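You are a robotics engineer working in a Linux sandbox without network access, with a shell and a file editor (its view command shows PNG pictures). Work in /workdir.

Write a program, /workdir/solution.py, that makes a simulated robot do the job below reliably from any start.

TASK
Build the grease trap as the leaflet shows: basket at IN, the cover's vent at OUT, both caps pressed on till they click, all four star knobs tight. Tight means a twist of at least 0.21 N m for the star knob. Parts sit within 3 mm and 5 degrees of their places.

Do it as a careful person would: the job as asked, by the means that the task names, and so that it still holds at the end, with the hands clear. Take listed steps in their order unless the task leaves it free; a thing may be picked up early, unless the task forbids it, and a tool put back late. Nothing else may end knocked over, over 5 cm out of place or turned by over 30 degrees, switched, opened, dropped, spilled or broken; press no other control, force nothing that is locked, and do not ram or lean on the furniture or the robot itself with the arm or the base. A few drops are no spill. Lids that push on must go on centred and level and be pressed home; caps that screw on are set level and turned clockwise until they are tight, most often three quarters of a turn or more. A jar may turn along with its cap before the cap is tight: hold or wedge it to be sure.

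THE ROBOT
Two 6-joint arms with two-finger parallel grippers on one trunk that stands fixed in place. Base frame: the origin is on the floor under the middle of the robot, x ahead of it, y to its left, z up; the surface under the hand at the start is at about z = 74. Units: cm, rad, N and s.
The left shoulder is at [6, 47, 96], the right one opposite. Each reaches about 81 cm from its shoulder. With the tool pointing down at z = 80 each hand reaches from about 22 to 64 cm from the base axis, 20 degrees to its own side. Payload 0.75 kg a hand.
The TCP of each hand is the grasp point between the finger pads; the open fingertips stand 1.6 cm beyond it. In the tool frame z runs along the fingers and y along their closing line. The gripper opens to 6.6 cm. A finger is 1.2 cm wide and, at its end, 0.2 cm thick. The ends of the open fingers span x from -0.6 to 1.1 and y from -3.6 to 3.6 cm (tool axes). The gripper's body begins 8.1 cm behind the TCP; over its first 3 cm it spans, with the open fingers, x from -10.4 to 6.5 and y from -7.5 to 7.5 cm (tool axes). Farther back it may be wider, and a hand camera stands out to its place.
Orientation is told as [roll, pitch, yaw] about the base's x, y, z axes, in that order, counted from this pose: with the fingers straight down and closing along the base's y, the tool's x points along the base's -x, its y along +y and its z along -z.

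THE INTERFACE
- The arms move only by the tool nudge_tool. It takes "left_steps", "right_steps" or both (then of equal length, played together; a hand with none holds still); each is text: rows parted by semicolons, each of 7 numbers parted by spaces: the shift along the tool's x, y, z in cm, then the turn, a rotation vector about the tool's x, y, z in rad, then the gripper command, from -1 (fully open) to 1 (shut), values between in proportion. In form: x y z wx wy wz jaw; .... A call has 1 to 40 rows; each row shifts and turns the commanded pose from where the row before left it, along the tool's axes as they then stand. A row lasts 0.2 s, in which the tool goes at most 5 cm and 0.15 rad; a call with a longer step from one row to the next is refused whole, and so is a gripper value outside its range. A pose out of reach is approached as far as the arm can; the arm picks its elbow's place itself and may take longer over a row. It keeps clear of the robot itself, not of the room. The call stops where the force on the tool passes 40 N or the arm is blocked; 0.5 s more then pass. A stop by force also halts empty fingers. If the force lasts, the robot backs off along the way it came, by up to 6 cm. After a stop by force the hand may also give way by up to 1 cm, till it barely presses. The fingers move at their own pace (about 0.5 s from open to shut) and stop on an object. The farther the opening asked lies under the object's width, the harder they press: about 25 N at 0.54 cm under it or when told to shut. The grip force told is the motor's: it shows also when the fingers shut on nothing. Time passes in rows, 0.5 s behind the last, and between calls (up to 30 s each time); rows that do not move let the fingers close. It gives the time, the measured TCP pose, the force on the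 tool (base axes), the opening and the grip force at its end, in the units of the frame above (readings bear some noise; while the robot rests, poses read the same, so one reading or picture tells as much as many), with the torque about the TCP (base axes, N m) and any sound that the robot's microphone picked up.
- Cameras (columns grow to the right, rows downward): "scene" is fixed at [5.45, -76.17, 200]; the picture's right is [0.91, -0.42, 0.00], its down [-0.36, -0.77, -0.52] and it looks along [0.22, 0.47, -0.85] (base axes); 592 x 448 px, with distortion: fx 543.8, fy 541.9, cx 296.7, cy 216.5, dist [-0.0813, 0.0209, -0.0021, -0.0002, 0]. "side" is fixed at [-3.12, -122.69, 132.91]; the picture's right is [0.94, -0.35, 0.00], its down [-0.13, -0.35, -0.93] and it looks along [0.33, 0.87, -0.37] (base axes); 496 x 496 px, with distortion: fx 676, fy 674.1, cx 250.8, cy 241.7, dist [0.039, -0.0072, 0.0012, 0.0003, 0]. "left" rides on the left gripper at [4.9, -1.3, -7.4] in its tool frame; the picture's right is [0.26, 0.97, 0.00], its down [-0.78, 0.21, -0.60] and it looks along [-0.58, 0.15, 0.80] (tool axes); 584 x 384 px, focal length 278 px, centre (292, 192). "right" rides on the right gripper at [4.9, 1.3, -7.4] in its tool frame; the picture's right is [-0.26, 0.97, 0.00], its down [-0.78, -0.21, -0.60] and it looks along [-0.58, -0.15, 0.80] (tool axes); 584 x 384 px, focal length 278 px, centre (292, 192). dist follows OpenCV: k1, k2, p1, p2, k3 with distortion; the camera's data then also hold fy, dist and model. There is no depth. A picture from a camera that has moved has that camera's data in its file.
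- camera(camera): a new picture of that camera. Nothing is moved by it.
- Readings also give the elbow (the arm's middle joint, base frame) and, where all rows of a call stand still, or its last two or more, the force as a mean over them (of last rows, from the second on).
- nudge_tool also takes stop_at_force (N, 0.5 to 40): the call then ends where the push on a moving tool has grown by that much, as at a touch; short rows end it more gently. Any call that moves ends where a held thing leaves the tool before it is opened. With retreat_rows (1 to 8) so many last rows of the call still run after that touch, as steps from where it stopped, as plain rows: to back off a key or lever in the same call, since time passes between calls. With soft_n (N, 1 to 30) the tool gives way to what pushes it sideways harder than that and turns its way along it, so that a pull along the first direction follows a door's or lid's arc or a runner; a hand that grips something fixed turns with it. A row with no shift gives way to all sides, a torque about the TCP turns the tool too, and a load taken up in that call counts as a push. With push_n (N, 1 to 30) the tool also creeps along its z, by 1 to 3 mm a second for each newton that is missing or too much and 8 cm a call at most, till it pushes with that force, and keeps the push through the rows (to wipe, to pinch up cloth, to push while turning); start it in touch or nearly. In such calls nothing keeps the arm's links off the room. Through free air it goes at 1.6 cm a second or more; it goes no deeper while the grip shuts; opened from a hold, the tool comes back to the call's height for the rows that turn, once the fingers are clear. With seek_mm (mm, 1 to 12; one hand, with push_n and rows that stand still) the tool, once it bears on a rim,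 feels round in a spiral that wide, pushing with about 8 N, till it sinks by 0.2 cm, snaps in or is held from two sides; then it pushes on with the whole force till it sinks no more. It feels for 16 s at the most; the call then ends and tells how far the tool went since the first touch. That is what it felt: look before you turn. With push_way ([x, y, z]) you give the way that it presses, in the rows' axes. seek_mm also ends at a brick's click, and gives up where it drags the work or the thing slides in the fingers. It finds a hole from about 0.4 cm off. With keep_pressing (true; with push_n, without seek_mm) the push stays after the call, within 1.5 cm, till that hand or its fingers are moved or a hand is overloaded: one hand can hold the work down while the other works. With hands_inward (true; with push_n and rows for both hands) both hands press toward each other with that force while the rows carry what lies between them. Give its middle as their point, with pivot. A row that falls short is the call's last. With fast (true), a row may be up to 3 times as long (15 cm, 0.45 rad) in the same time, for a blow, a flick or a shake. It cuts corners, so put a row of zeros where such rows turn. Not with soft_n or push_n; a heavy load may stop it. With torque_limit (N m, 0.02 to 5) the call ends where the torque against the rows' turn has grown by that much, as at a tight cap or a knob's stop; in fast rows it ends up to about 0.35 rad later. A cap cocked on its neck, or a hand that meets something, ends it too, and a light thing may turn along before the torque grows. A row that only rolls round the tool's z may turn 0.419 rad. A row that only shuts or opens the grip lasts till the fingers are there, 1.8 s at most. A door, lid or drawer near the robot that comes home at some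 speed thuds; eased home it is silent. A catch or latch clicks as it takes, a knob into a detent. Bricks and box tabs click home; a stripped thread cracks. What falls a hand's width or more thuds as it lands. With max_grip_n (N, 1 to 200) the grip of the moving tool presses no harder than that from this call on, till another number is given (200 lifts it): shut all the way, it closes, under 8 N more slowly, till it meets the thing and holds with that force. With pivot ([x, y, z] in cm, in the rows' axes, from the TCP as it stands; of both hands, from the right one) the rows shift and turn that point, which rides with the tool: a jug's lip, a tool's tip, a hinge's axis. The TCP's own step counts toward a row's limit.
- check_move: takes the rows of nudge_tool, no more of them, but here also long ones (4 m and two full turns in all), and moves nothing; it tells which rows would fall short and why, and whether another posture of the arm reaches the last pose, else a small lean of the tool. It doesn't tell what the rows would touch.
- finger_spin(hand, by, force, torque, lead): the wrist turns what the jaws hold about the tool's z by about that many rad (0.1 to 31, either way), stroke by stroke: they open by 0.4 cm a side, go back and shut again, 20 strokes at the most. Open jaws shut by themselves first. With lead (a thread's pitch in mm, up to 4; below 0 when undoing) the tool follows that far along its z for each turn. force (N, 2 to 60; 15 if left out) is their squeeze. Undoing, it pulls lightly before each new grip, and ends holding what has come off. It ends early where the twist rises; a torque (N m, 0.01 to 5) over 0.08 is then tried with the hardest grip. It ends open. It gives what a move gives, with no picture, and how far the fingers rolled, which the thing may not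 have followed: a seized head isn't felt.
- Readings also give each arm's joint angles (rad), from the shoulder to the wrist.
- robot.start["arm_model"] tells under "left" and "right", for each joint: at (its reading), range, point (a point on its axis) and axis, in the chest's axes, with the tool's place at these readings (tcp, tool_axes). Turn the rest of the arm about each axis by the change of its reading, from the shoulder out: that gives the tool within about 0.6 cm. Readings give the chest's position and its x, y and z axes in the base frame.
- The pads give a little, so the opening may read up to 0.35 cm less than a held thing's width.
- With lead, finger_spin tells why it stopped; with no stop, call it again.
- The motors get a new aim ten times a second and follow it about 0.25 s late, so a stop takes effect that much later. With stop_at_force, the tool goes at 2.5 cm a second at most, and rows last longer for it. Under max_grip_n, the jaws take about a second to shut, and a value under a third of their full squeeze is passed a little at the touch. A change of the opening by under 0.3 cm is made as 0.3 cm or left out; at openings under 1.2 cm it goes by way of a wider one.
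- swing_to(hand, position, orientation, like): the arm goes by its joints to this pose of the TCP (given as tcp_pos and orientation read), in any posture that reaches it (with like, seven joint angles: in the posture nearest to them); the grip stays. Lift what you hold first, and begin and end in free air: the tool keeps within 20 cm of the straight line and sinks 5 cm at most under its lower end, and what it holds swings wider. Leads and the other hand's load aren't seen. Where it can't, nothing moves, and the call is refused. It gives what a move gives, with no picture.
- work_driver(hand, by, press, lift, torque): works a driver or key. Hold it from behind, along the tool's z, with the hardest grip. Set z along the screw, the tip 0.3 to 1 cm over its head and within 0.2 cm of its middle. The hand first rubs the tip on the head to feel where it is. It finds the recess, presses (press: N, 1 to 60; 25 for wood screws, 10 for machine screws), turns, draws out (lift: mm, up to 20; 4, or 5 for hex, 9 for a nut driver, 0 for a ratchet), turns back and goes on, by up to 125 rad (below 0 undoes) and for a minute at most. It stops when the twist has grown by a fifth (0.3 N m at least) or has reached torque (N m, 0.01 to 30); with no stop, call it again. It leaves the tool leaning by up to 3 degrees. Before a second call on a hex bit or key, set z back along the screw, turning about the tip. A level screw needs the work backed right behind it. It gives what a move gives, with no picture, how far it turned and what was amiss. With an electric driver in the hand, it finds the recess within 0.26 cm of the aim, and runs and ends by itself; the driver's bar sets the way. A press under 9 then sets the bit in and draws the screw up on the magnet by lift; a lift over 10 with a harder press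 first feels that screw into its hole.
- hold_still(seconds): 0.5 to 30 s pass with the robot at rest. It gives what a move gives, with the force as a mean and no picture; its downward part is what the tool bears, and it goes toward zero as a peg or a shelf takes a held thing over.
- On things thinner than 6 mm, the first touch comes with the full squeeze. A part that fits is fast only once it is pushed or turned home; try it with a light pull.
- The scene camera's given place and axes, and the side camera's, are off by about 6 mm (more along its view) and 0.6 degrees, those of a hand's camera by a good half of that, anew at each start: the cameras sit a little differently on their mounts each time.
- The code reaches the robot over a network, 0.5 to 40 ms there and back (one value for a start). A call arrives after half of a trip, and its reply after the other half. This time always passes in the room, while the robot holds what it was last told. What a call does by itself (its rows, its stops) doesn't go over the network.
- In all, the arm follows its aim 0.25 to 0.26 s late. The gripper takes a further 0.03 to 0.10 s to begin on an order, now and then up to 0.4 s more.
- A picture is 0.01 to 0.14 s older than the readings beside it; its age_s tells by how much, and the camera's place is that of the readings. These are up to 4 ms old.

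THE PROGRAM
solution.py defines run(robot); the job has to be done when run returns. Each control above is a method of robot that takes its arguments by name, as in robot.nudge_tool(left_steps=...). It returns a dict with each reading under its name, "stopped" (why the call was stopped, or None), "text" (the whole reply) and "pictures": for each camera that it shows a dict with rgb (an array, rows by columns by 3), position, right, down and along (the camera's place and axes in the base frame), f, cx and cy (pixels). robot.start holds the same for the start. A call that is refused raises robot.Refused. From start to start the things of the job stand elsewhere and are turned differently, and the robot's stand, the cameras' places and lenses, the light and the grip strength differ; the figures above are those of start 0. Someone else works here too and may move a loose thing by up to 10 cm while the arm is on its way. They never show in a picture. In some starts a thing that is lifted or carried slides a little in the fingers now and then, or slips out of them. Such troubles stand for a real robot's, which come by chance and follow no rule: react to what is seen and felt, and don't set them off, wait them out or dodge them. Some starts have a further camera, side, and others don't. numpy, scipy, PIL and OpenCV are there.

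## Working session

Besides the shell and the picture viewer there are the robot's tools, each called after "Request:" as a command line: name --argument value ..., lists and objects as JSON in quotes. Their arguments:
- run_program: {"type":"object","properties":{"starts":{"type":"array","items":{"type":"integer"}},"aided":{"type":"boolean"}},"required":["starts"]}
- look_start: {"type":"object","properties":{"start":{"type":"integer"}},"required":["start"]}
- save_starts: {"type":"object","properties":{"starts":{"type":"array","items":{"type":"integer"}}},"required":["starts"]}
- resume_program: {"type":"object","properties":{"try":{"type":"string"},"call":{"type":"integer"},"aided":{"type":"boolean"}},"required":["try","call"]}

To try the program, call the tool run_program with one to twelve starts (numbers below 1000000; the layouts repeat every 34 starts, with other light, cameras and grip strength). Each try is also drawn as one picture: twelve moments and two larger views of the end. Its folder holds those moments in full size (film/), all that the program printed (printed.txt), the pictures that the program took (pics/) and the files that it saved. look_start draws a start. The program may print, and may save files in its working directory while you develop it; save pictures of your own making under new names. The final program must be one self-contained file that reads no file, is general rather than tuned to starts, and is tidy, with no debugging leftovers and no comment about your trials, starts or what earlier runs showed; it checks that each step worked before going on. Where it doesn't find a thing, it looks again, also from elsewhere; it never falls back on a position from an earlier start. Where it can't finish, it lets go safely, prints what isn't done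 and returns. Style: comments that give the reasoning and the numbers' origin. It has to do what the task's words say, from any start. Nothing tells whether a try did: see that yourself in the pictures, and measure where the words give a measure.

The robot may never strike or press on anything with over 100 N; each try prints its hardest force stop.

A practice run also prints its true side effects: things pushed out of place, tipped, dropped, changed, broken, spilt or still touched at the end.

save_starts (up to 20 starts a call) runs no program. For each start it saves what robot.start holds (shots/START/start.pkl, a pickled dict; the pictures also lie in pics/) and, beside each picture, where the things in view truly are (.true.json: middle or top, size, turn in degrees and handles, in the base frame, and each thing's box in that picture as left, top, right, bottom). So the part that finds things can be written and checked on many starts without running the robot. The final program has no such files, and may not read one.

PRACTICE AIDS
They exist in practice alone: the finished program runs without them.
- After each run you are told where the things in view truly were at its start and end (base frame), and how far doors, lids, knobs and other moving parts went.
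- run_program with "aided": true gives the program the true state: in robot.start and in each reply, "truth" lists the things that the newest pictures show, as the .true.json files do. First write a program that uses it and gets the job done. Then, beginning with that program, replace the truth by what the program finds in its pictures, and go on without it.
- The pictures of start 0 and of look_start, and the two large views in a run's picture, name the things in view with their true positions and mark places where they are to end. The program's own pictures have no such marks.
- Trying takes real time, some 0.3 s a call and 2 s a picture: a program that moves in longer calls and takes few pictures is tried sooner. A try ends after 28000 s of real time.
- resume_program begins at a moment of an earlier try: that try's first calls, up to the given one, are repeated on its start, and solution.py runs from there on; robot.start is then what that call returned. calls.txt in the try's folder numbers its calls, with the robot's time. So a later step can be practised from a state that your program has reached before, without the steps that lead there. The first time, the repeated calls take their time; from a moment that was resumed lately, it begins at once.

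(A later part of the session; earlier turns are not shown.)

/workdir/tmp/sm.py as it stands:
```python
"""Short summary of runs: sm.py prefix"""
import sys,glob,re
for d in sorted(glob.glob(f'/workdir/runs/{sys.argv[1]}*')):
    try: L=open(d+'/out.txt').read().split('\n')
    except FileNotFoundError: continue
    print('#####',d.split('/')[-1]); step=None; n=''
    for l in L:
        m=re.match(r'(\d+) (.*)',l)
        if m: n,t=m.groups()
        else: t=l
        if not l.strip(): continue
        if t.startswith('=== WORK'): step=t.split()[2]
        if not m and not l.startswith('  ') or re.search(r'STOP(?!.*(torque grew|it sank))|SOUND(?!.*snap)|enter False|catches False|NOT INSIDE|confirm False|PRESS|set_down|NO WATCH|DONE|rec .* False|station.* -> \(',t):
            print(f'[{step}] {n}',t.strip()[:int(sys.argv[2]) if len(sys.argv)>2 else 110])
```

Request:
run_program --starts '[120,121,122,123,124,125,126,127]' --aided true

```text
start 120: the program ran to its end; ended at 2189 s after 1007 calls; force stops 0; side effects: none; picture: runs/039_start120/film.png
truly, at the start (base frame, cm): grease trap tank middle [43.2, 2.7, 81.2], turned 113.0 degrees; strainer basket middle [62.0, -38.9, 80.6], turned -134.0 degrees; weir plate middle [52.5, -18.4, 80.9], turned -90.0 degrees; scum plate middle [52.5, -25.6, 80.9], turned -90.0 degrees; weir plate middle [52.5, -22.0, 80.9], turned -90.0 degrees; scum plate middle [52.5, -29.2, 80.9], turned -90.0 degrees; inlet pipe middle [36.0, -20.9, 79.2], turned -90.0 degrees; outlet tee middle [35.4, -30.4, 77.7], turned -4.0 degrees; grease trap cover middle [57.7, 35.3, 76.8], turned 168.0 degrees; rodding cap middle [30.5, 31.4, 75.9], turned -104.0 degrees; star knob middle [37.5, 46.0, 75.6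], turned 180.0 degrees; star knob middle [35.5, 52.5, 74.8], turned -59.0 degrees; star knob middle [37.0, 38.2, 75.6], turned -34.0 degrees; star knob middle [31.3, 39.4, 75.6], turned 180.0 degrees; vent cap middle [34.5, 24.0, 75.6], turned 180.0 degrees; trap parts board middle [45.0, -28.9, 79.1], turned -90.0 degrees
truly, at the end (base frame, cm): grease trap tank middle [39.4, 3.7, 81.2], turned 172.0 degrees; strainer basket middle [47.8, 2.6, 80.3], turned -7.0 degrees; weir plate middle [43.4, 3.1, 80.5], turned -8.0 degrees; scum plate middle [34.7, 4.4, 80.5], turned -8.0 degrees; weir plate middle [37.5, 4.1, 80.5], turned -8.0 degrees; scum plate middle [40.4, 3.6, 80.5], turned -8.0 degrees; inlet pipe middle [52.1, 1.8, 83.6], turned -8.0 degrees; outlet tee middle [27.7, 5.3, 81.2], turned 172.0 degrees; grease trap cover middle [39.3, 3.7, 89.0], turned 172.0 degrees; rodding cap middle [29.8, 5.0, 85.4], turned -39.0 degrees; star knob middle [28.2, -3.7, 88.3], turned -138.0 degrees; star knob middle [48.0, -6.6, 88.3], turned 137.0 degrees; star knob middle [30.7, 13.9, 88.3], turned -67.0 degrees; star knob middle [50.5, 11.1, 88.3], turned -8.0 degrees; vent cap middle [29.8, 5.1, 88.7], turned 140.0 degrees

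start 121: the program ran to its end; ended at 424 s after 156 calls; force stops 0; side effects: none; picture: runs/039_start121/film.png
truly, at the start (base frame, cm): grease trap tank middle [49.7, -3.7, 81.2], turned -1.0 degrees; strainer basket middle [70.8, -43.4, 80.7], turned -169.0 degrees; weir plate middle [61.6, -23.7, 80.9], turned -85.0 degrees; scum plate middle [62.2, -30.9, 80.9], turned -85.0 degrees; weir plate middle [61.9, -27.3, 80.9], turned -85.0 degrees; scum plate middle [62.5, -34.5, 80.9], turned -85.0 degrees; inlet pipe middle [45.3, -27.5, 79.2], turned -85.0 degrees; outlet tee middle [47.6, -35.6, 77.6], turned 139.0 degrees; grease trap cover middle [69.8, 32.7, 76.8], turned 171.0 degrees; rodding cap middle [45.9, 23.7, 75.9], turned -177.0 degrees; star knob middle [53.8, 48.6, 74.8], turned -11.0 degrees; star knob middle [47.5, 47.5, 74.8], turned 97.0 degrees; star knob middle [47.5, 34.4, 75.6], turned 180.0 degrees; star knob middle [41.3, 34.4, 75.6], turned 180.0 degrees; vent cap middle [46.3, 15.2, 75.3], turned 66.0 degrees
truly, at the end (base frame, cm): grease trap tank middle [43.5, -6.9, 81.2], turned 88.0 degrees; strainer basket middle [76.8, -41.8, 79.9], turned -167.0 degrees; weir plate middle [61.6, -23.7, 80.9], turned -85.0 degrees; scum plate middle [62.2, -30.9, 80.9], turned -85.0 degrees; weir plate middle [61.9, -27.3, 80.9], turned -85.0 degrees; scum plate middle [62.5, -34.5, 80.9], turned -85.0 degrees; inlet pipe middle [45.3, -27.5, 79.2], turned -85.0 degrees; outlet tee middle [47.6, -35.6, 77.6], turned 139.0 degrees; grease trap cover middle [69.8, 32.7, 76.8], turned 171.0 degrees; rodding cap middle [45.9, 23.7, 75.9], turned -177.0 degrees; star knob middle [53.8, 48.6, 74.8], turned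 -11.0 degrees; star knob middle [47.5, 47.5, 74.8], turned 97.0 degrees; star knob middle [47.5, 34.4, 75.6], turned 180.0 degrees; star knob middle [41.3, 34.4, 75.6], turned 180.0 degrees; vent cap middle [46.3, 15.2, 75.3], turned 66.0 degrees; trap parts board middle [55.0, -34.8, 79.1], turned -85.0 degrees

start 122: the program ran to its end; ended at 2263 s after 1062 calls; force stops 0; side effects: none; picture: runs/039_start122/film.png
truly, at the start (base frame, cm): grease trap tank middle [52.5, -4.2, 81.2], turned 25.0 degrees; strainer basket middle [61.2, -51.9, 79.9], turned -85.0 degrees; weir plate middle [57.5, -23.4, 80.9], turned -90.0 degrees; scum plate middle [57.5, -30.6, 80.9], turned -90.0 degrees; weir plate middle [57.5, -27.0, 80.9], turned -90.0 degrees; scum plate middle [57.5, -34.2, 80.9], turned -90.0 degrees; inlet pipe middle [41.0, -25.9, 79.2], turned -90.0 degrees; outlet tee middle [40.7, -50.4, 76.8], turned 143.0 degrees; grease trap cover middle [53.2, 31.3, 76.8], turned -87.0 degrees; rodding cap middle [34.9, 22.8, 75.9], turned 169.0 degrees; star knob middle [40.1, 49.1, 74.8], turned -88.0 degrees; star knob middle [34.6, 43.0, 75.6], turned -44.0 degrees; star knob middle [40.0, 35.0, 75.6], turned -177.0 degrees; star knob middle [35.2, 35.9, 75.6], turned -118.0 degrees; vent cap middle [38.4, 15.6, 75.3], turned -131.0 degrees; lid board middle [47.7, 31.0, 74.4], turned -87.0 degrees
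truly, at the end (base frame, cm): grease trap tank middle [49.0, -2.4, 81.2], turned 113.0 degrees; strainer basket middle [52.4, -10.4, 80.3], turned 113.0 degrees; weir plate middle [50.5, -6.2, 80.5], turned 114.0 degrees; scum plate middle [47.1, 1.8, 80.5], turned 113.0 degrees; weir plate middle [48.2, -0.9, 80.5], turned 113.0 degrees; scum plate middle [49.4, -3.5, 80.5], turned 114.0 degrees; inlet pipe middle [54.1, -14.2, 83.6], turned 114.0 degrees; outlet tee middle [44.3, 8.3, 81.2], turned 113.0 degrees; grease trap cover middle [49.0, -2.4, 89.0], turned 114.0 degrees; rodding cap middle [45.1, 6.3, 85.4], turned 44.0 degrees; star knob middle [36.9, 3.2, 88.3], turned 154.0 degrees; star knob middle [44.8, -15.2, 88.3], turned -160.0 degrees; star knob middle [53.2, 10.3, 88.3], turned 90.0 degrees; star knob middle [61.2, -8.1, 88.3], turned -6.0 degrees; vent cap middle [45.2, 6.4, 88.7], turned -21.0 degrees

start 123: the program ran to its end; ended at 2260 s after 1035 calls; force stops 0; side effects: none; picture: runs/039_start123/film.png
truly, at the start (base frame, cm): grease trap tank middle [52.8, -0.4, 81.2], turned 176.0 degrees; strainer basket middle [68.0, -45.7, 80.4], turned 140.0 degrees; weir plate middle [55.7, -23.0, 80.9], turned -89.0 degrees; scum plate middle [55.9, -30.2, 80.9], turned -89.0 degrees; weir plate middle [55.8, -26.6, 80.9], turned -89.0 degrees; scum plate middle [56.0, -33.8, 80.9], turned -89.0 degrees; inlet pipe middle [39.2, -25.9, 79.2], turned -89.0 degrees; outlet tee middle [52.0, -39.6, 77.7], turned 12.0 degrees; grease trap cover middle [60.0, 30.1, 76.8], turned -64.0 degrees; rodding cap middle [34.6, 25.0, 75.9], turned 105.0 degrees; star knob middle [41.0, 48.9, 74.8], turned -81.0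 degrees; star knob middle [35.9, 39.0, 75.6], turned 75.0 degrees; star knob middle [42.5, 34.4, 75.6], turned 180.0 degrees; star knob middle [33.1, 31.3, 74.9], turned 57.0 degrees; vent cap middle [35.8, 17.5, 75.6], turned -47.0 degrees; trap parts board middle [48.5, -33.7, 79.1], turned -89.0 degrees
truly, at the end (base frame, cm): grease trap tank middle [47.7, -1.1, 81.2], turned 125.0 degrees; strainer basket middle [52.7, -8.1, 80.3], turned -56.0 degrees; weir plate middle [46.6, 0.4, 80.5], turned 125.0 degrees; scum plate middle [44.9, 2.8, 80.5], turned 125.0 degrees; weir plate middle [50.0, -4.4, 80.5], turned 125.0 degrees; scum plate middle [48.3, -1.9, 80.5], turned 125.0 degrees; inlet pipe middle [55.1, -11.6, 83.6], turned 125.0 degrees; outlet tee middle [41.0, 8.5, 81.2], turned 124.0 degrees; grease trap cover middle [47.6, -1.0, 89.0], turned 125.0 degrees; rodding cap middle [42.2, 6.8, 85.5], turned 34.0 degrees; star knob middle [60.7, -4.2, 88.3], turned 66.0 degrees; star knob middle [46.1, -14.4, 88.3], turned -85.0 degrees; star knob middle [34.7, 2.1, 88.3], turned 120.0 degrees; star knob middle [49.3, 12.2, 88.3], turned -60.0 degrees; vent cap middle [42.1, 6.8, 88.7], turned -118.0 degrees

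start 124: the program ran to its end; ended at 2195 s after 993 calls; force stops 0; side effects: none; picture: runs/039_start124/film.png
truly, at the start (base frame, cm): grease trap tank middle [48.2, -8.2, 81.2], turned 25.0 degrees; strainer basket middle [55.3, -56.9, 80.3], turned -122.0 degrees; weir plate middle [52.5, -28.4, 80.9], turned -90.0 degrees; scum plate middle [52.5, -35.6, 80.9], turned -90.0 degrees; weir plate middle [52.5, -32.0, 80.9], turned -90.0 degrees; scum plate middle [52.5, -39.2, 80.9], turned -90.0 degrees; inlet pipe middle [36.0, -30.9, 79.2], turned -90.0 degrees; outlet tee middle [29.6, -42.1, 77.1], turned -167.0 degrees; grease trap cover middle [54.3, 24.4, 76.8], turned 60.0 degrees; rodding cap middle [33.8, 21.6, 75.9], turned 165.0 degrees; star knob middle [36.8, 35.5, 75.6], turned 179.0 degrees; star knob middle [36.1, 44.3, 74.8], turned -63.0 degrees; star knob middle [36.7, 28.9, 75.6], turned 179.0 degrees; star knob middle [31.2, 27.1, 75.6], turned -161.0 degrees; vent cap middle [34.2, 9.8, 75.3], turned 107.0 degrees; lid board middle [44.1, 24.4, 74.4], turned -91.0 degrees
truly, at the end (base frame, cm): grease trap tank middle [39.4, -6.4, 81.2], turned 122.0 degrees; strainer basket middle [44.0, -13.6, 80.3], turned 123.0 degrees; weir plate middle [41.6, -9.8, 80.5], turned 122.0 degrees; scum plate middle [36.9, -2.4, 80.5], turned 122.0 degrees; weir plate middle [38.4, -4.8, 80.5], turned 122.0 degrees; scum plate middle [40.0, -7.3, 80.5], turned 122.0 degrees; inlet pipe middle [46.2, -17.3, 83.6], turned 122.0 degrees; outlet tee middle [33.3, 3.6, 81.2], turned 122.0 degrees; grease trap cover middle [39.5, -6.4, 89.0], turned 121.0 degrees; rodding cap middle [34.4, 1.8, 85.4], turned -3.0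 degrees; star knob middle [37.1, -19.6, 88.3], turned -71.0 degrees; star knob middle [52.2, -10.2, 88.3], turned 31.0 degrees; star knob middle [41.7, 6.8, 88.3], turned 118.0 degrees; star knob middle [26.6, -2.5, 88.3], turned 177.0 degrees; vent cap middle [34.5, 1.8, 88.7], turned -162.0 degrees

start 125: the program ran to its end; ended at 2237 s after 991 calls; force stops 0; side effects: none; picture: runs/039_start125/film.png
truly, at the start (base frame, cm): grease trap tank middle [49.2, -8.7, 81.2], turned 21.0 degrees; strainer basket middle [57.2, -51.7, 80.7], turned -74.0 degrees; weir plate middle [57.5, -28.4, 80.9], turned -90.0 degrees; scum plate middle [57.5, -35.6, 80.9], turned -90.0 degrees; weir plate middle [57.5, -32.0, 80.9], turned -90.0 degrees; scum plate middle [57.5, -39.2, 80.9], turned -90.0 degrees; inlet pipe middle [41.0, -30.9, 79.2], turned -90.0 degrees; outlet tee middle [52.0, -61.9, 76.3], turned -148.0 degrees; grease trap cover middle [55.5, 25.0, 76.8], turned -90.0 degrees; rodding cap middle [37.5, 20.5, 75.9], turned -180.0 degrees; star knob middle [42.0, 38.5, 75.6], turned -171.0 degrees; star knob middle [34.5, 37.9, 75.6], turned -58.0 degrees; star knob middle [42.5, 29.4, 75.6], turned -180.0 degrees; star knob middle [37.7, 30.5, 75.6], turned -133.0 degrees; vent cap middle [35.2, 12.8, 75.6], turned -30.0 degrees; trap parts board middle [50.0, -38.9, 79.1], turned -90.0 degrees
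truly, at the end (base frame, cm): grease trap tank middle [42.7, -6.6, 81.2], turned 109.0 degrees; strainer basket middle [45.6, -14.7, 80.3], turned 109.0 degrees; weir plate middle [42.0, -4.9, 80.5], turned 110.0 degrees; scum plate middle [41.1, -2.1, 80.5], turned 109.0 degrees; weir plate middle [44.1, -10.4, 80.5], turned 109.0 degrees; scum plate middle [43.1, -7.6, 80.5], turned 110.0 degrees; inlet pipe middle [47.0, -18.7, 83.6], turned 110.0 degrees; outlet tee middle [38.8, 4.4, 81.2], turned 110.0 degrees; grease trap cover middle [42.7, -6.7, 89.0], turned 110.0 degrees; rodding cap middle [39.5, 2.4, 85.4], turned -15.0 degrees; star knob middle [54.4, -13.1, 88.3], turned -13.0 degrees; star knob middle [37.6, -19.0, 88.3], turned 18.0 degrees; star knob middle [47.8, 5.8, 88.3], turned 77.0 degrees; star knob middle [31.0, -0.1, 88.3], turned 164.0 degrees; vent cap middle [39.5, 2.3, 88.7], turned 65.0 degrees

start 126: the program ran to its end; ended at 2089 s after 952 calls; force stops 0; side effects: none; picture: runs/039_start126/film.png
truly, at the start (base frame, cm): grease trap tank middle [41.6, -8.0, 81.2], turned 169.0 degrees; strainer basket middle [48.6, -54.1, 80.4], turned -80.0 degrees; weir plate middle [52.5, -28.4, 80.9], turned -90.0 degrees; scum plate middle [52.5, -35.6, 80.9], turned -90.0 degrees; weir plate middle [52.5, -32.0, 80.9], turned -90.0 degrees; scum plate middle [52.5, -39.2, 80.9], turned -90.0 degrees; inlet pipe middle [36.0, -30.9, 79.2], turned -90.0 degrees; outlet tee middle [39.1, -38.5, 77.1], turned -99.0 degrees; grease trap cover middle [50.5, 25.0, 76.8], turned -90.0 degrees; rodding cap middle [30.5, 22.0, 75.9], turned 20.0 degrees; star knob middle [44.8, 43.8, 74.8], turned 63.0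 degrees; star knob middle [31.3, 36.0, 75.6], turned -180.0 degrees; star knob middle [37.5, 29.4, 75.6], turned -180.0 degrees; star knob middle [29.1, 28.1, 75.6], turned -156.0 degrees; vent cap middle [30.0, 14.7, 75.6], turned 11.0 degrees; trap parts board middle [45.0, -38.9, 79.1], turned -90.0 degrees
truly, at the end (base frame, cm): grease trap tank middle [39.2, -6.8, 81.2], turned 118.0 degrees; strainer basket middle [43.2, -14.5, 80.3], turned -62.0 degrees; weir plate middle [41.0, -10.4, 80.5], turned -62.0 degrees; scum plate middle [37.0, -2.6, 80.5], turned 118.0 degrees; weir plate middle [38.3, -5.2, 80.5], turned -62.0 degrees; scum plate middle [39.7, -7.8, 80.5], turned -62.0 degrees; inlet pipe middle [45.2, -18.1, 83.6], turned -62.0 degrees; outlet tee middle [33.7, 3.5, 81.2], turned 118.0 degrees; grease trap cover middle [39.3, -6.8, 89.0], turned 118.0 degrees; rodding cap middle [34.7, 1.7, 85.4], turned 34.0 degrees; star knob middle [36.0, -19.8, 88.3], turned 178.0 degrees; star knob middle [42.4, 6.2, 88.3], turned -9.0 degrees; star knob middle [26.6, -2.2, 88.3], turned 117.0 degrees; star knob middle [51.8, -11.4, 88.3], turned -33.0 degrees; vent cap middle [34.8, 1.6, 88.7], turned 8.0 degrees

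start 127: the program ran to its end; ended at 2234 s after 1017 calls; force stops 0; side effects: none; picture: runs/039_start127/film.png
truly, at the start (base frame, cm): grease trap tank middle [47.8, 9.1, 81.2], turned 87.0 degrees; strainer basket middle [51.1, -38.7, 80.5], turned -131.0 degrees; weir plate middle [52.5, -13.4, 80.9], turned -90.0 degrees; scum plate middle [52.5, -20.6, 80.9], turned -90.0 degrees; weir plate middle [52.5, -17.0, 80.9], turned -90.0 degrees; scum plate middle [52.5, -24.2, 80.9], turned -90.0 degrees; inlet pipe middle [36.0, -15.9, 79.2], turned -90.0 degrees; outlet tee middle [35.2, -24.0, 77.7], turned 132.0 degrees; grease trap cover middle [50.5, 40.0, 76.8], turned -90.0 degrees; rodding cap middle [35.4, 34.7, 75.9], turned 42.0 degrees; star knob middle [36.7, 58.2, 74.8], turned -141.0 degrees; star knob middle [28.8, 56.9, 74.8], turned -48.0 degrees; star knob middle [37.5, 44.4, 75.6], turned 180.0 degrees; star knob middle [32.8, 44.5, 75.6], turned 43.0 degrees; vent cap middle [34.5, 29.0, 75.6], turned -180.0 degrees; lid board middle [45.0, 40.0, 74.4], turned -90.0 degrees
truly, at the end (base frame, cm): grease trap tank middle [38.7, 7.2, 81.2], turned -176.0 degrees; strainer basket middle [47.2, 7.6, 80.3], turned -176.0 degrees; weir plate middle [42.8, 7.3, 80.5], turned -177.0 degrees; scum plate middle [34.0, 6.9, 80.5], turned -176.0 degrees; weir plate middle [36.9, 6.9, 80.5], turned -176.0 degrees; scum plate middle [39.8, 7.1, 80.5], turned -176.0 degrees; inlet pipe middle [51.6, 8.0, 83.6], turned -177.0 degrees; outlet tee middle [27.0, 6.5, 81.2], turned -176.0 degrees; grease trap cover middle [38.7, 7.2, 89.0], turned -176.0 degrees; rodding cap middle [29.1, 6.6, 85.4], turned 75.0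 degrees; star knob middle [28.2, 15.4, 88.3], turned 116.0 degrees; star knob middle [29.3, -2.3, 88.3], turned 34.0 degrees; star knob middle [49.2, -1.1, 88.3], turned 31.0 degrees; star knob middle [48.1, 16.7, 88.3], turned -122.0 degrees; vent cap middle [29.2, 6.6, 88.7], turned 153.0 degrees
```

```bash
cd /workdir && export OMP_NUM_THREADS=1 && ls runs | tail -12 && python tmp/sm.py 039 130 | head -120
```

```text
038_start128
038_start129
038_start130
038_start131
039_start120
039_start121
039_start122
039_start123
039_start124
039_start125
039_start126
039_start127
##### 039_start120
[1] 90 station (42.9,2.7,113) -> (33.0,-0.5,90)
[6] 294 set_down (37.67 -24.86 76.38 y47.7 t58.0)
[9] 402 station (32.8,-0.6,89) -> (33.0,4.0,-90)
[10] 582 catches False (-0.31 -0.12 1.90 y-34.6 t0.1) [ 1.6 -1.8 -2.5] drift [0. 0.]
[10] 658 STOP nudge_tool stopped in row 12 (left hand): the held thing left the tool; the commanded pose is now the measured one
[10] 658 star knob: the knob is not seen on its stud
[11] 702 station (33.8,3.9,-92) -> (39.0,4.0,170)
[12] 872 catches False (0.11 0.02 2.37 y-34.2 t0.3) [ 2.2 -4.3 -1.9] drift [-0.19 -0.15]
[13] 1007 DONE 2189.4
##### 039_start121
[0] 54 station (49.7,-3.1,-1) -> (43.5,-6.5,90)
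[0] 87 basket: the basket is not seen in the fingers
[0] 95 basket: the basket is not seen in the fingers
[0] 98 set_down (71.23 -42.58 74.79 y11.4 t0.6)
[0] 114 rec basket False (71.23 -42.58 74.79 y11.4 t0.6) E[-5.61 -0.73  0.79] Y-167 T0
[0] 124 basket: no grasp reaches the basket and its place
[0] 132 basket: no grasp reaches the basket and its place
[0] 140 basket: no grasp reaches the basket and its place
[0] 148 basket: no grasp reaches the basket and its place
[0] 156 basket: no grasp reaches the basket and its place
[0] 156 m1_geom.Setback: 7 tries were in vain
##### 039_start122
[0] 57 station (52.7,-3.8,26) -> (43.5,-2.0,-40)
[6] 275 station (43.7,-1.9,-41) -> (39.0,-0.5,-80)
[11] 658 station (39.1,-0.9,-80) -> (48.0,-2.0,140)
[11] 748 catches False (-0.08 0.07 2.05 y-34.2 t0.5) [-7.6  7.2 -1.7] drift [0.15 0.12]
[12] 848 station (47.7,-2.1,147) -> (46.5,-3.5,120)
[12] 947 star knob: the fingers missed the knob
[13] 1062 DONE 2262.6
##### 039_start123
[0] 54 station (53.5,-1.2,175) -> (45.0,-2.0,-40)
[6] 307 set_down (50.67 -42.36 76.38 y-167.7 t58.0)
[7] 355 station (45.4,-1.3,-42) -> (39.0,1.0,-90)
[10] 554 star knob: the star knob is no longer where it was
[10] 564 rec star knob False (37.06 38.43 74.76 y14.2 t0.0) E[-0.74  5.63 -0.04] Y82 T0
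[10] 602 station (39.6,1.3,-88) -> (48.0,-2.0,140)
[12] 835 station (48.1,-1.9,142) -> (48.0,-2.0,120)
[13] 1035 DONE 2260.0
##### 039_start124
[0] 56 station (48.1,-8.0,24) -> (39.0,-3.5,-20)
[1] 132 enter False height 12.26 (0.29 0.20 12.26 y0.1 t1.2) [-2.5 -4.  11.5]
[2] 173 enter False height 12.17 (0.14 0.40 12.17 y0.6 t1.5) [-0.9 -1.7 10.9]
[9] 396 station (39.4,-4.1,-21) -> (39.0,-6.5,-60)
[9] 452 catches False (-0.01 -0.10 2.10 y-34.3 t0.8) [-3.9  9.4 -1.8] drift [ 0.26 -0.09]
[11] 672 station (39.3,-6.2,-60) -> (39.0,-6.5,120)
[13] 957 vent cap: no free way for the left arm
[13] 993 DONE 2195.4
##### 039_start125
[0] 55 station (49.6,-8.4,21) -> (45.0,-6.5,-40)
[5] 272 NOT INSIDE
[6] 302 set_down (52.45 -43.74 77.44 y139.1 t90.0)
[6] 303 STOP nudge_tool stopped in row 6 (right hand): the held thing left the tool; the commanded pose is now the measured one
[6] 303 outlet tee: the right arm was stopped: stopped in row 6 (right hand): the held thing left the tool; the commanded pose is now the 
[6] 323 set_down (52.45 -43.74 77.44 y139.1 t90.0)
[7] 367 station (45.2,-6.4,-39) -> (43.5,1.0,0)
[11] 679 station (44.4,0.3,-3) -> (45.0,-5.0,140)
[12] 822 station (44.8,-5.1,135) -> (43.5,-6.5,110)
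[13] 991 DONE 2237.3
##### 039_start126
[0] 56 station (41.5,-7.8,169) -> (33.0,-3.5,90)
[6] 295 set_down (37.92 -40.87 76.38 y-17.7 t58.0)
[9] 407 station (33.6,-3.8,89) -> (39.0,-6.5,-60)
[11] 648 station (39.5,-7.0,-60) -> (39.0,-6.5,120)
[13] 952 DONE 2088.6
##### 039_start127
[0] 57 station (48.1,9.1,86) -> (39.0,1.0,0)
[5] 297 NOT INSIDE
[6] 321 station (39.0,1.3,-1) -> (34.5,4.0,-90)
[8] 422 STOP nudge_tool stopped in row 5 (left hand): the held thing left the tool; the commanded pose is now the measured one
[8] 422 cover: the left arm was stopped: stopped in row 5 (left hand): the held thing left the tool; the commanded pose is now the measure
[8] 453 enter False height 0.92 (0.00 0.16 0.92 y0.3 t2.1) [ 0.  -1.2  0.2]
[11] 705 station (34.2,3.9,-89) -> (39.0,7.0,-180)
[13] 1017 DONE 2233.5
```

```bash
cd /workdir && cat runs/039_start121/out.txt | cut -c1-220 | tail -70; wc dev/m*_*.py
```

```text
50 offsets [ 0.82  0.18 -0.08 -3.9   0.69  0.41] [-0.56  0.03 -0.14  2.92 -0.78  1.88]
50 === WORK 0 basket
50 CK step0 154s cpu41
54  rec basket True (71.08 -42.84 74.79 y11.5 t0.2) E[ 0.29  0.58 -0.01] Y-169 T0
54  station (49.7,-3.1,-1) -> (43.5,-6.5,90)
59  rec tank True (49.71 -3.16 74.23 y-0.6 t0.1) E[0.02 0.55 0.13] Y-1 T0
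60  take right tank 5
69   took 0.27 lean 15 E[-0.07  0.46  0.09] Y-1 T0
71   release (-6.16 -3.36 0.03 y90.1 t0.4) [ 6.5  3.3 -3.7] 0.27
71   ease [ 6.5  3.3 -3.7] (48.25 -19.39 86.13 y179.1 t165.3)
78  rec tank True (43.55 -6.39 74.26 y88.4 t0.0) E[0.06 0.5  0.16] Y88 T0
78  take right basket 472
85   took 1.48 lean 34 E[ 0.39  0.87 -0.01] Y-169 T0
86  insert right lean 33
86 CK insert0 258s cpu45
87   held None hold [2.66 5.64 9.63] -15 1.13
basket: the basket is not seen in the fingers
87  RECOVER False
88   held None hold [2.66 5.64 9.63] -15 1.13
94  rec tank True (43.55 -6.35 74.23 y88.2 t0.1) E[0.05 0.55 0.13] Y88 T0
94 === WORK 0 basket
94 CK step0 274s cpu51
94  insert right lean 33
94 CK insert0 274s cpu51
95   held None hold [2.66 5.64 9.63] -15 1.13
basket: the basket is not seen in the fingers
95  RECOVER True
96   held None hold [2.66 5.64 9.63] -15 1.13
98  set_down (71.23 -42.58 74.79 y11.4 t0.6)
100   held None hold [2.66 5.64 9.63] -15 1.13
102   release (-35.54 -29.14 0.39 y-76.9 t1.2) [-0.1 -0.2  1.4] 1.13
102   ease [-0.1 -0.2  1.4] (71.28 -42.62 86.07 y-70.8 t146.4)
110  rec tank True (43.53 -6.41 74.21 y88.4 t0.2) E[0.04 0.5  0.11] Y88 T0
110 === WORK 0 basket
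110 CK step0 306s cpu59
114  rec basket False (71.23 -42.58 74.79 y11.4 t0.6) E[-5.61 -0.73  0.79] Y-167 T0
124  rec basket True (77.07 -41.10 74.00 y13.8 t0.1) E[0.26 0.69 0.  ] Y-167 T0
basket: no grasp reaches the basket and its place
124  RECOVER False
128  rec tank True (43.50 -6.41 74.25 y88.4 t0.2) E[0.01 0.51 0.15] Y88 T0
128 === WORK 0 basket
128 CK step0 352s cpu68
132  rec basket True (77.10 -41.08 73.90 y13.8 t0.0) E[ 0.3   0.72 -0.1 ] Y-167 T0
basket: no grasp reaches the basket and its place
132  RECOVER True
136  rec tank True (43.54 -6.43 74.21 y88.3 t0.2) E[0.05 0.49 0.11] Y88 T0
136 === WORK 0 basket
136 CK step0 374s cpu77
140  rec basket True (77.06 -41.09 74.04 y13.7 t0.1) E[0.24 0.7  0.04] Y-167 T0
basket: no grasp reaches the basket and its place
140  RECOVER False
144  rec tank True (43.54 -6.47 74.24 y88.3 t0.3) E[0.05 0.47 0.14] Y88 T0
144 === WORK 0 basket
144 CK step0 396s cpu85
148  rec basket True (77.07 -41.11 74.00 y13.9 t0.1) E[ 0.26  0.68 -0.  ] Y-167 T0
basket: no grasp reaches the basket and its place
148  RECOVER True
152  rec tank True (43.55 -6.42 74.22 y88.4 t0.2) E[0.05 0.5  0.12] Y88 T0
152 === WORK 0 basket
152 CK step0 418s cpu94
156  rec basket True (77.09 -41.11 73.93 y13.8 t0.1) E[ 0.28  0.69 -0.07] Y-167 T0
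basket: no grasp reaches the basket and its place
156 Traceback (most recent call last):
  File "/workdir/dev/drv.py", line 54, in main
    w.build()
    ~~~~~~~^^
  File "/workdir/dev/me_main.py", line 95, in build
    raise Setback(f"{TRIES} tries were in vain")
m1_geom.Setback: 7 tries were in vain

    99    322   2355 dev/m1_geom.py
   123    837   6592 dev/m2_shape.py
   117    938   6190 dev/m3_parts.py
   210   1499  11675 dev/m4_vision.py
   301   2152  15816 dev/m5_arm.py
    94    616   5158 dev/m6_calib.py
   188   1574  11972 dev/m7_find.py
   299   1888  15880 dev/m8_world.py
   211   1682  13171 dev/m9_plan.py
   152   1041   8873 dev/ma_station.py
   122    769   6788 dev/mb_handle.py
   339   2284  18130 dev/mc_insert.py
   139    986   7661 dev/md_knob.py
   118    474   5159 dev/me_main.py
  2512  17062 135420 total
```

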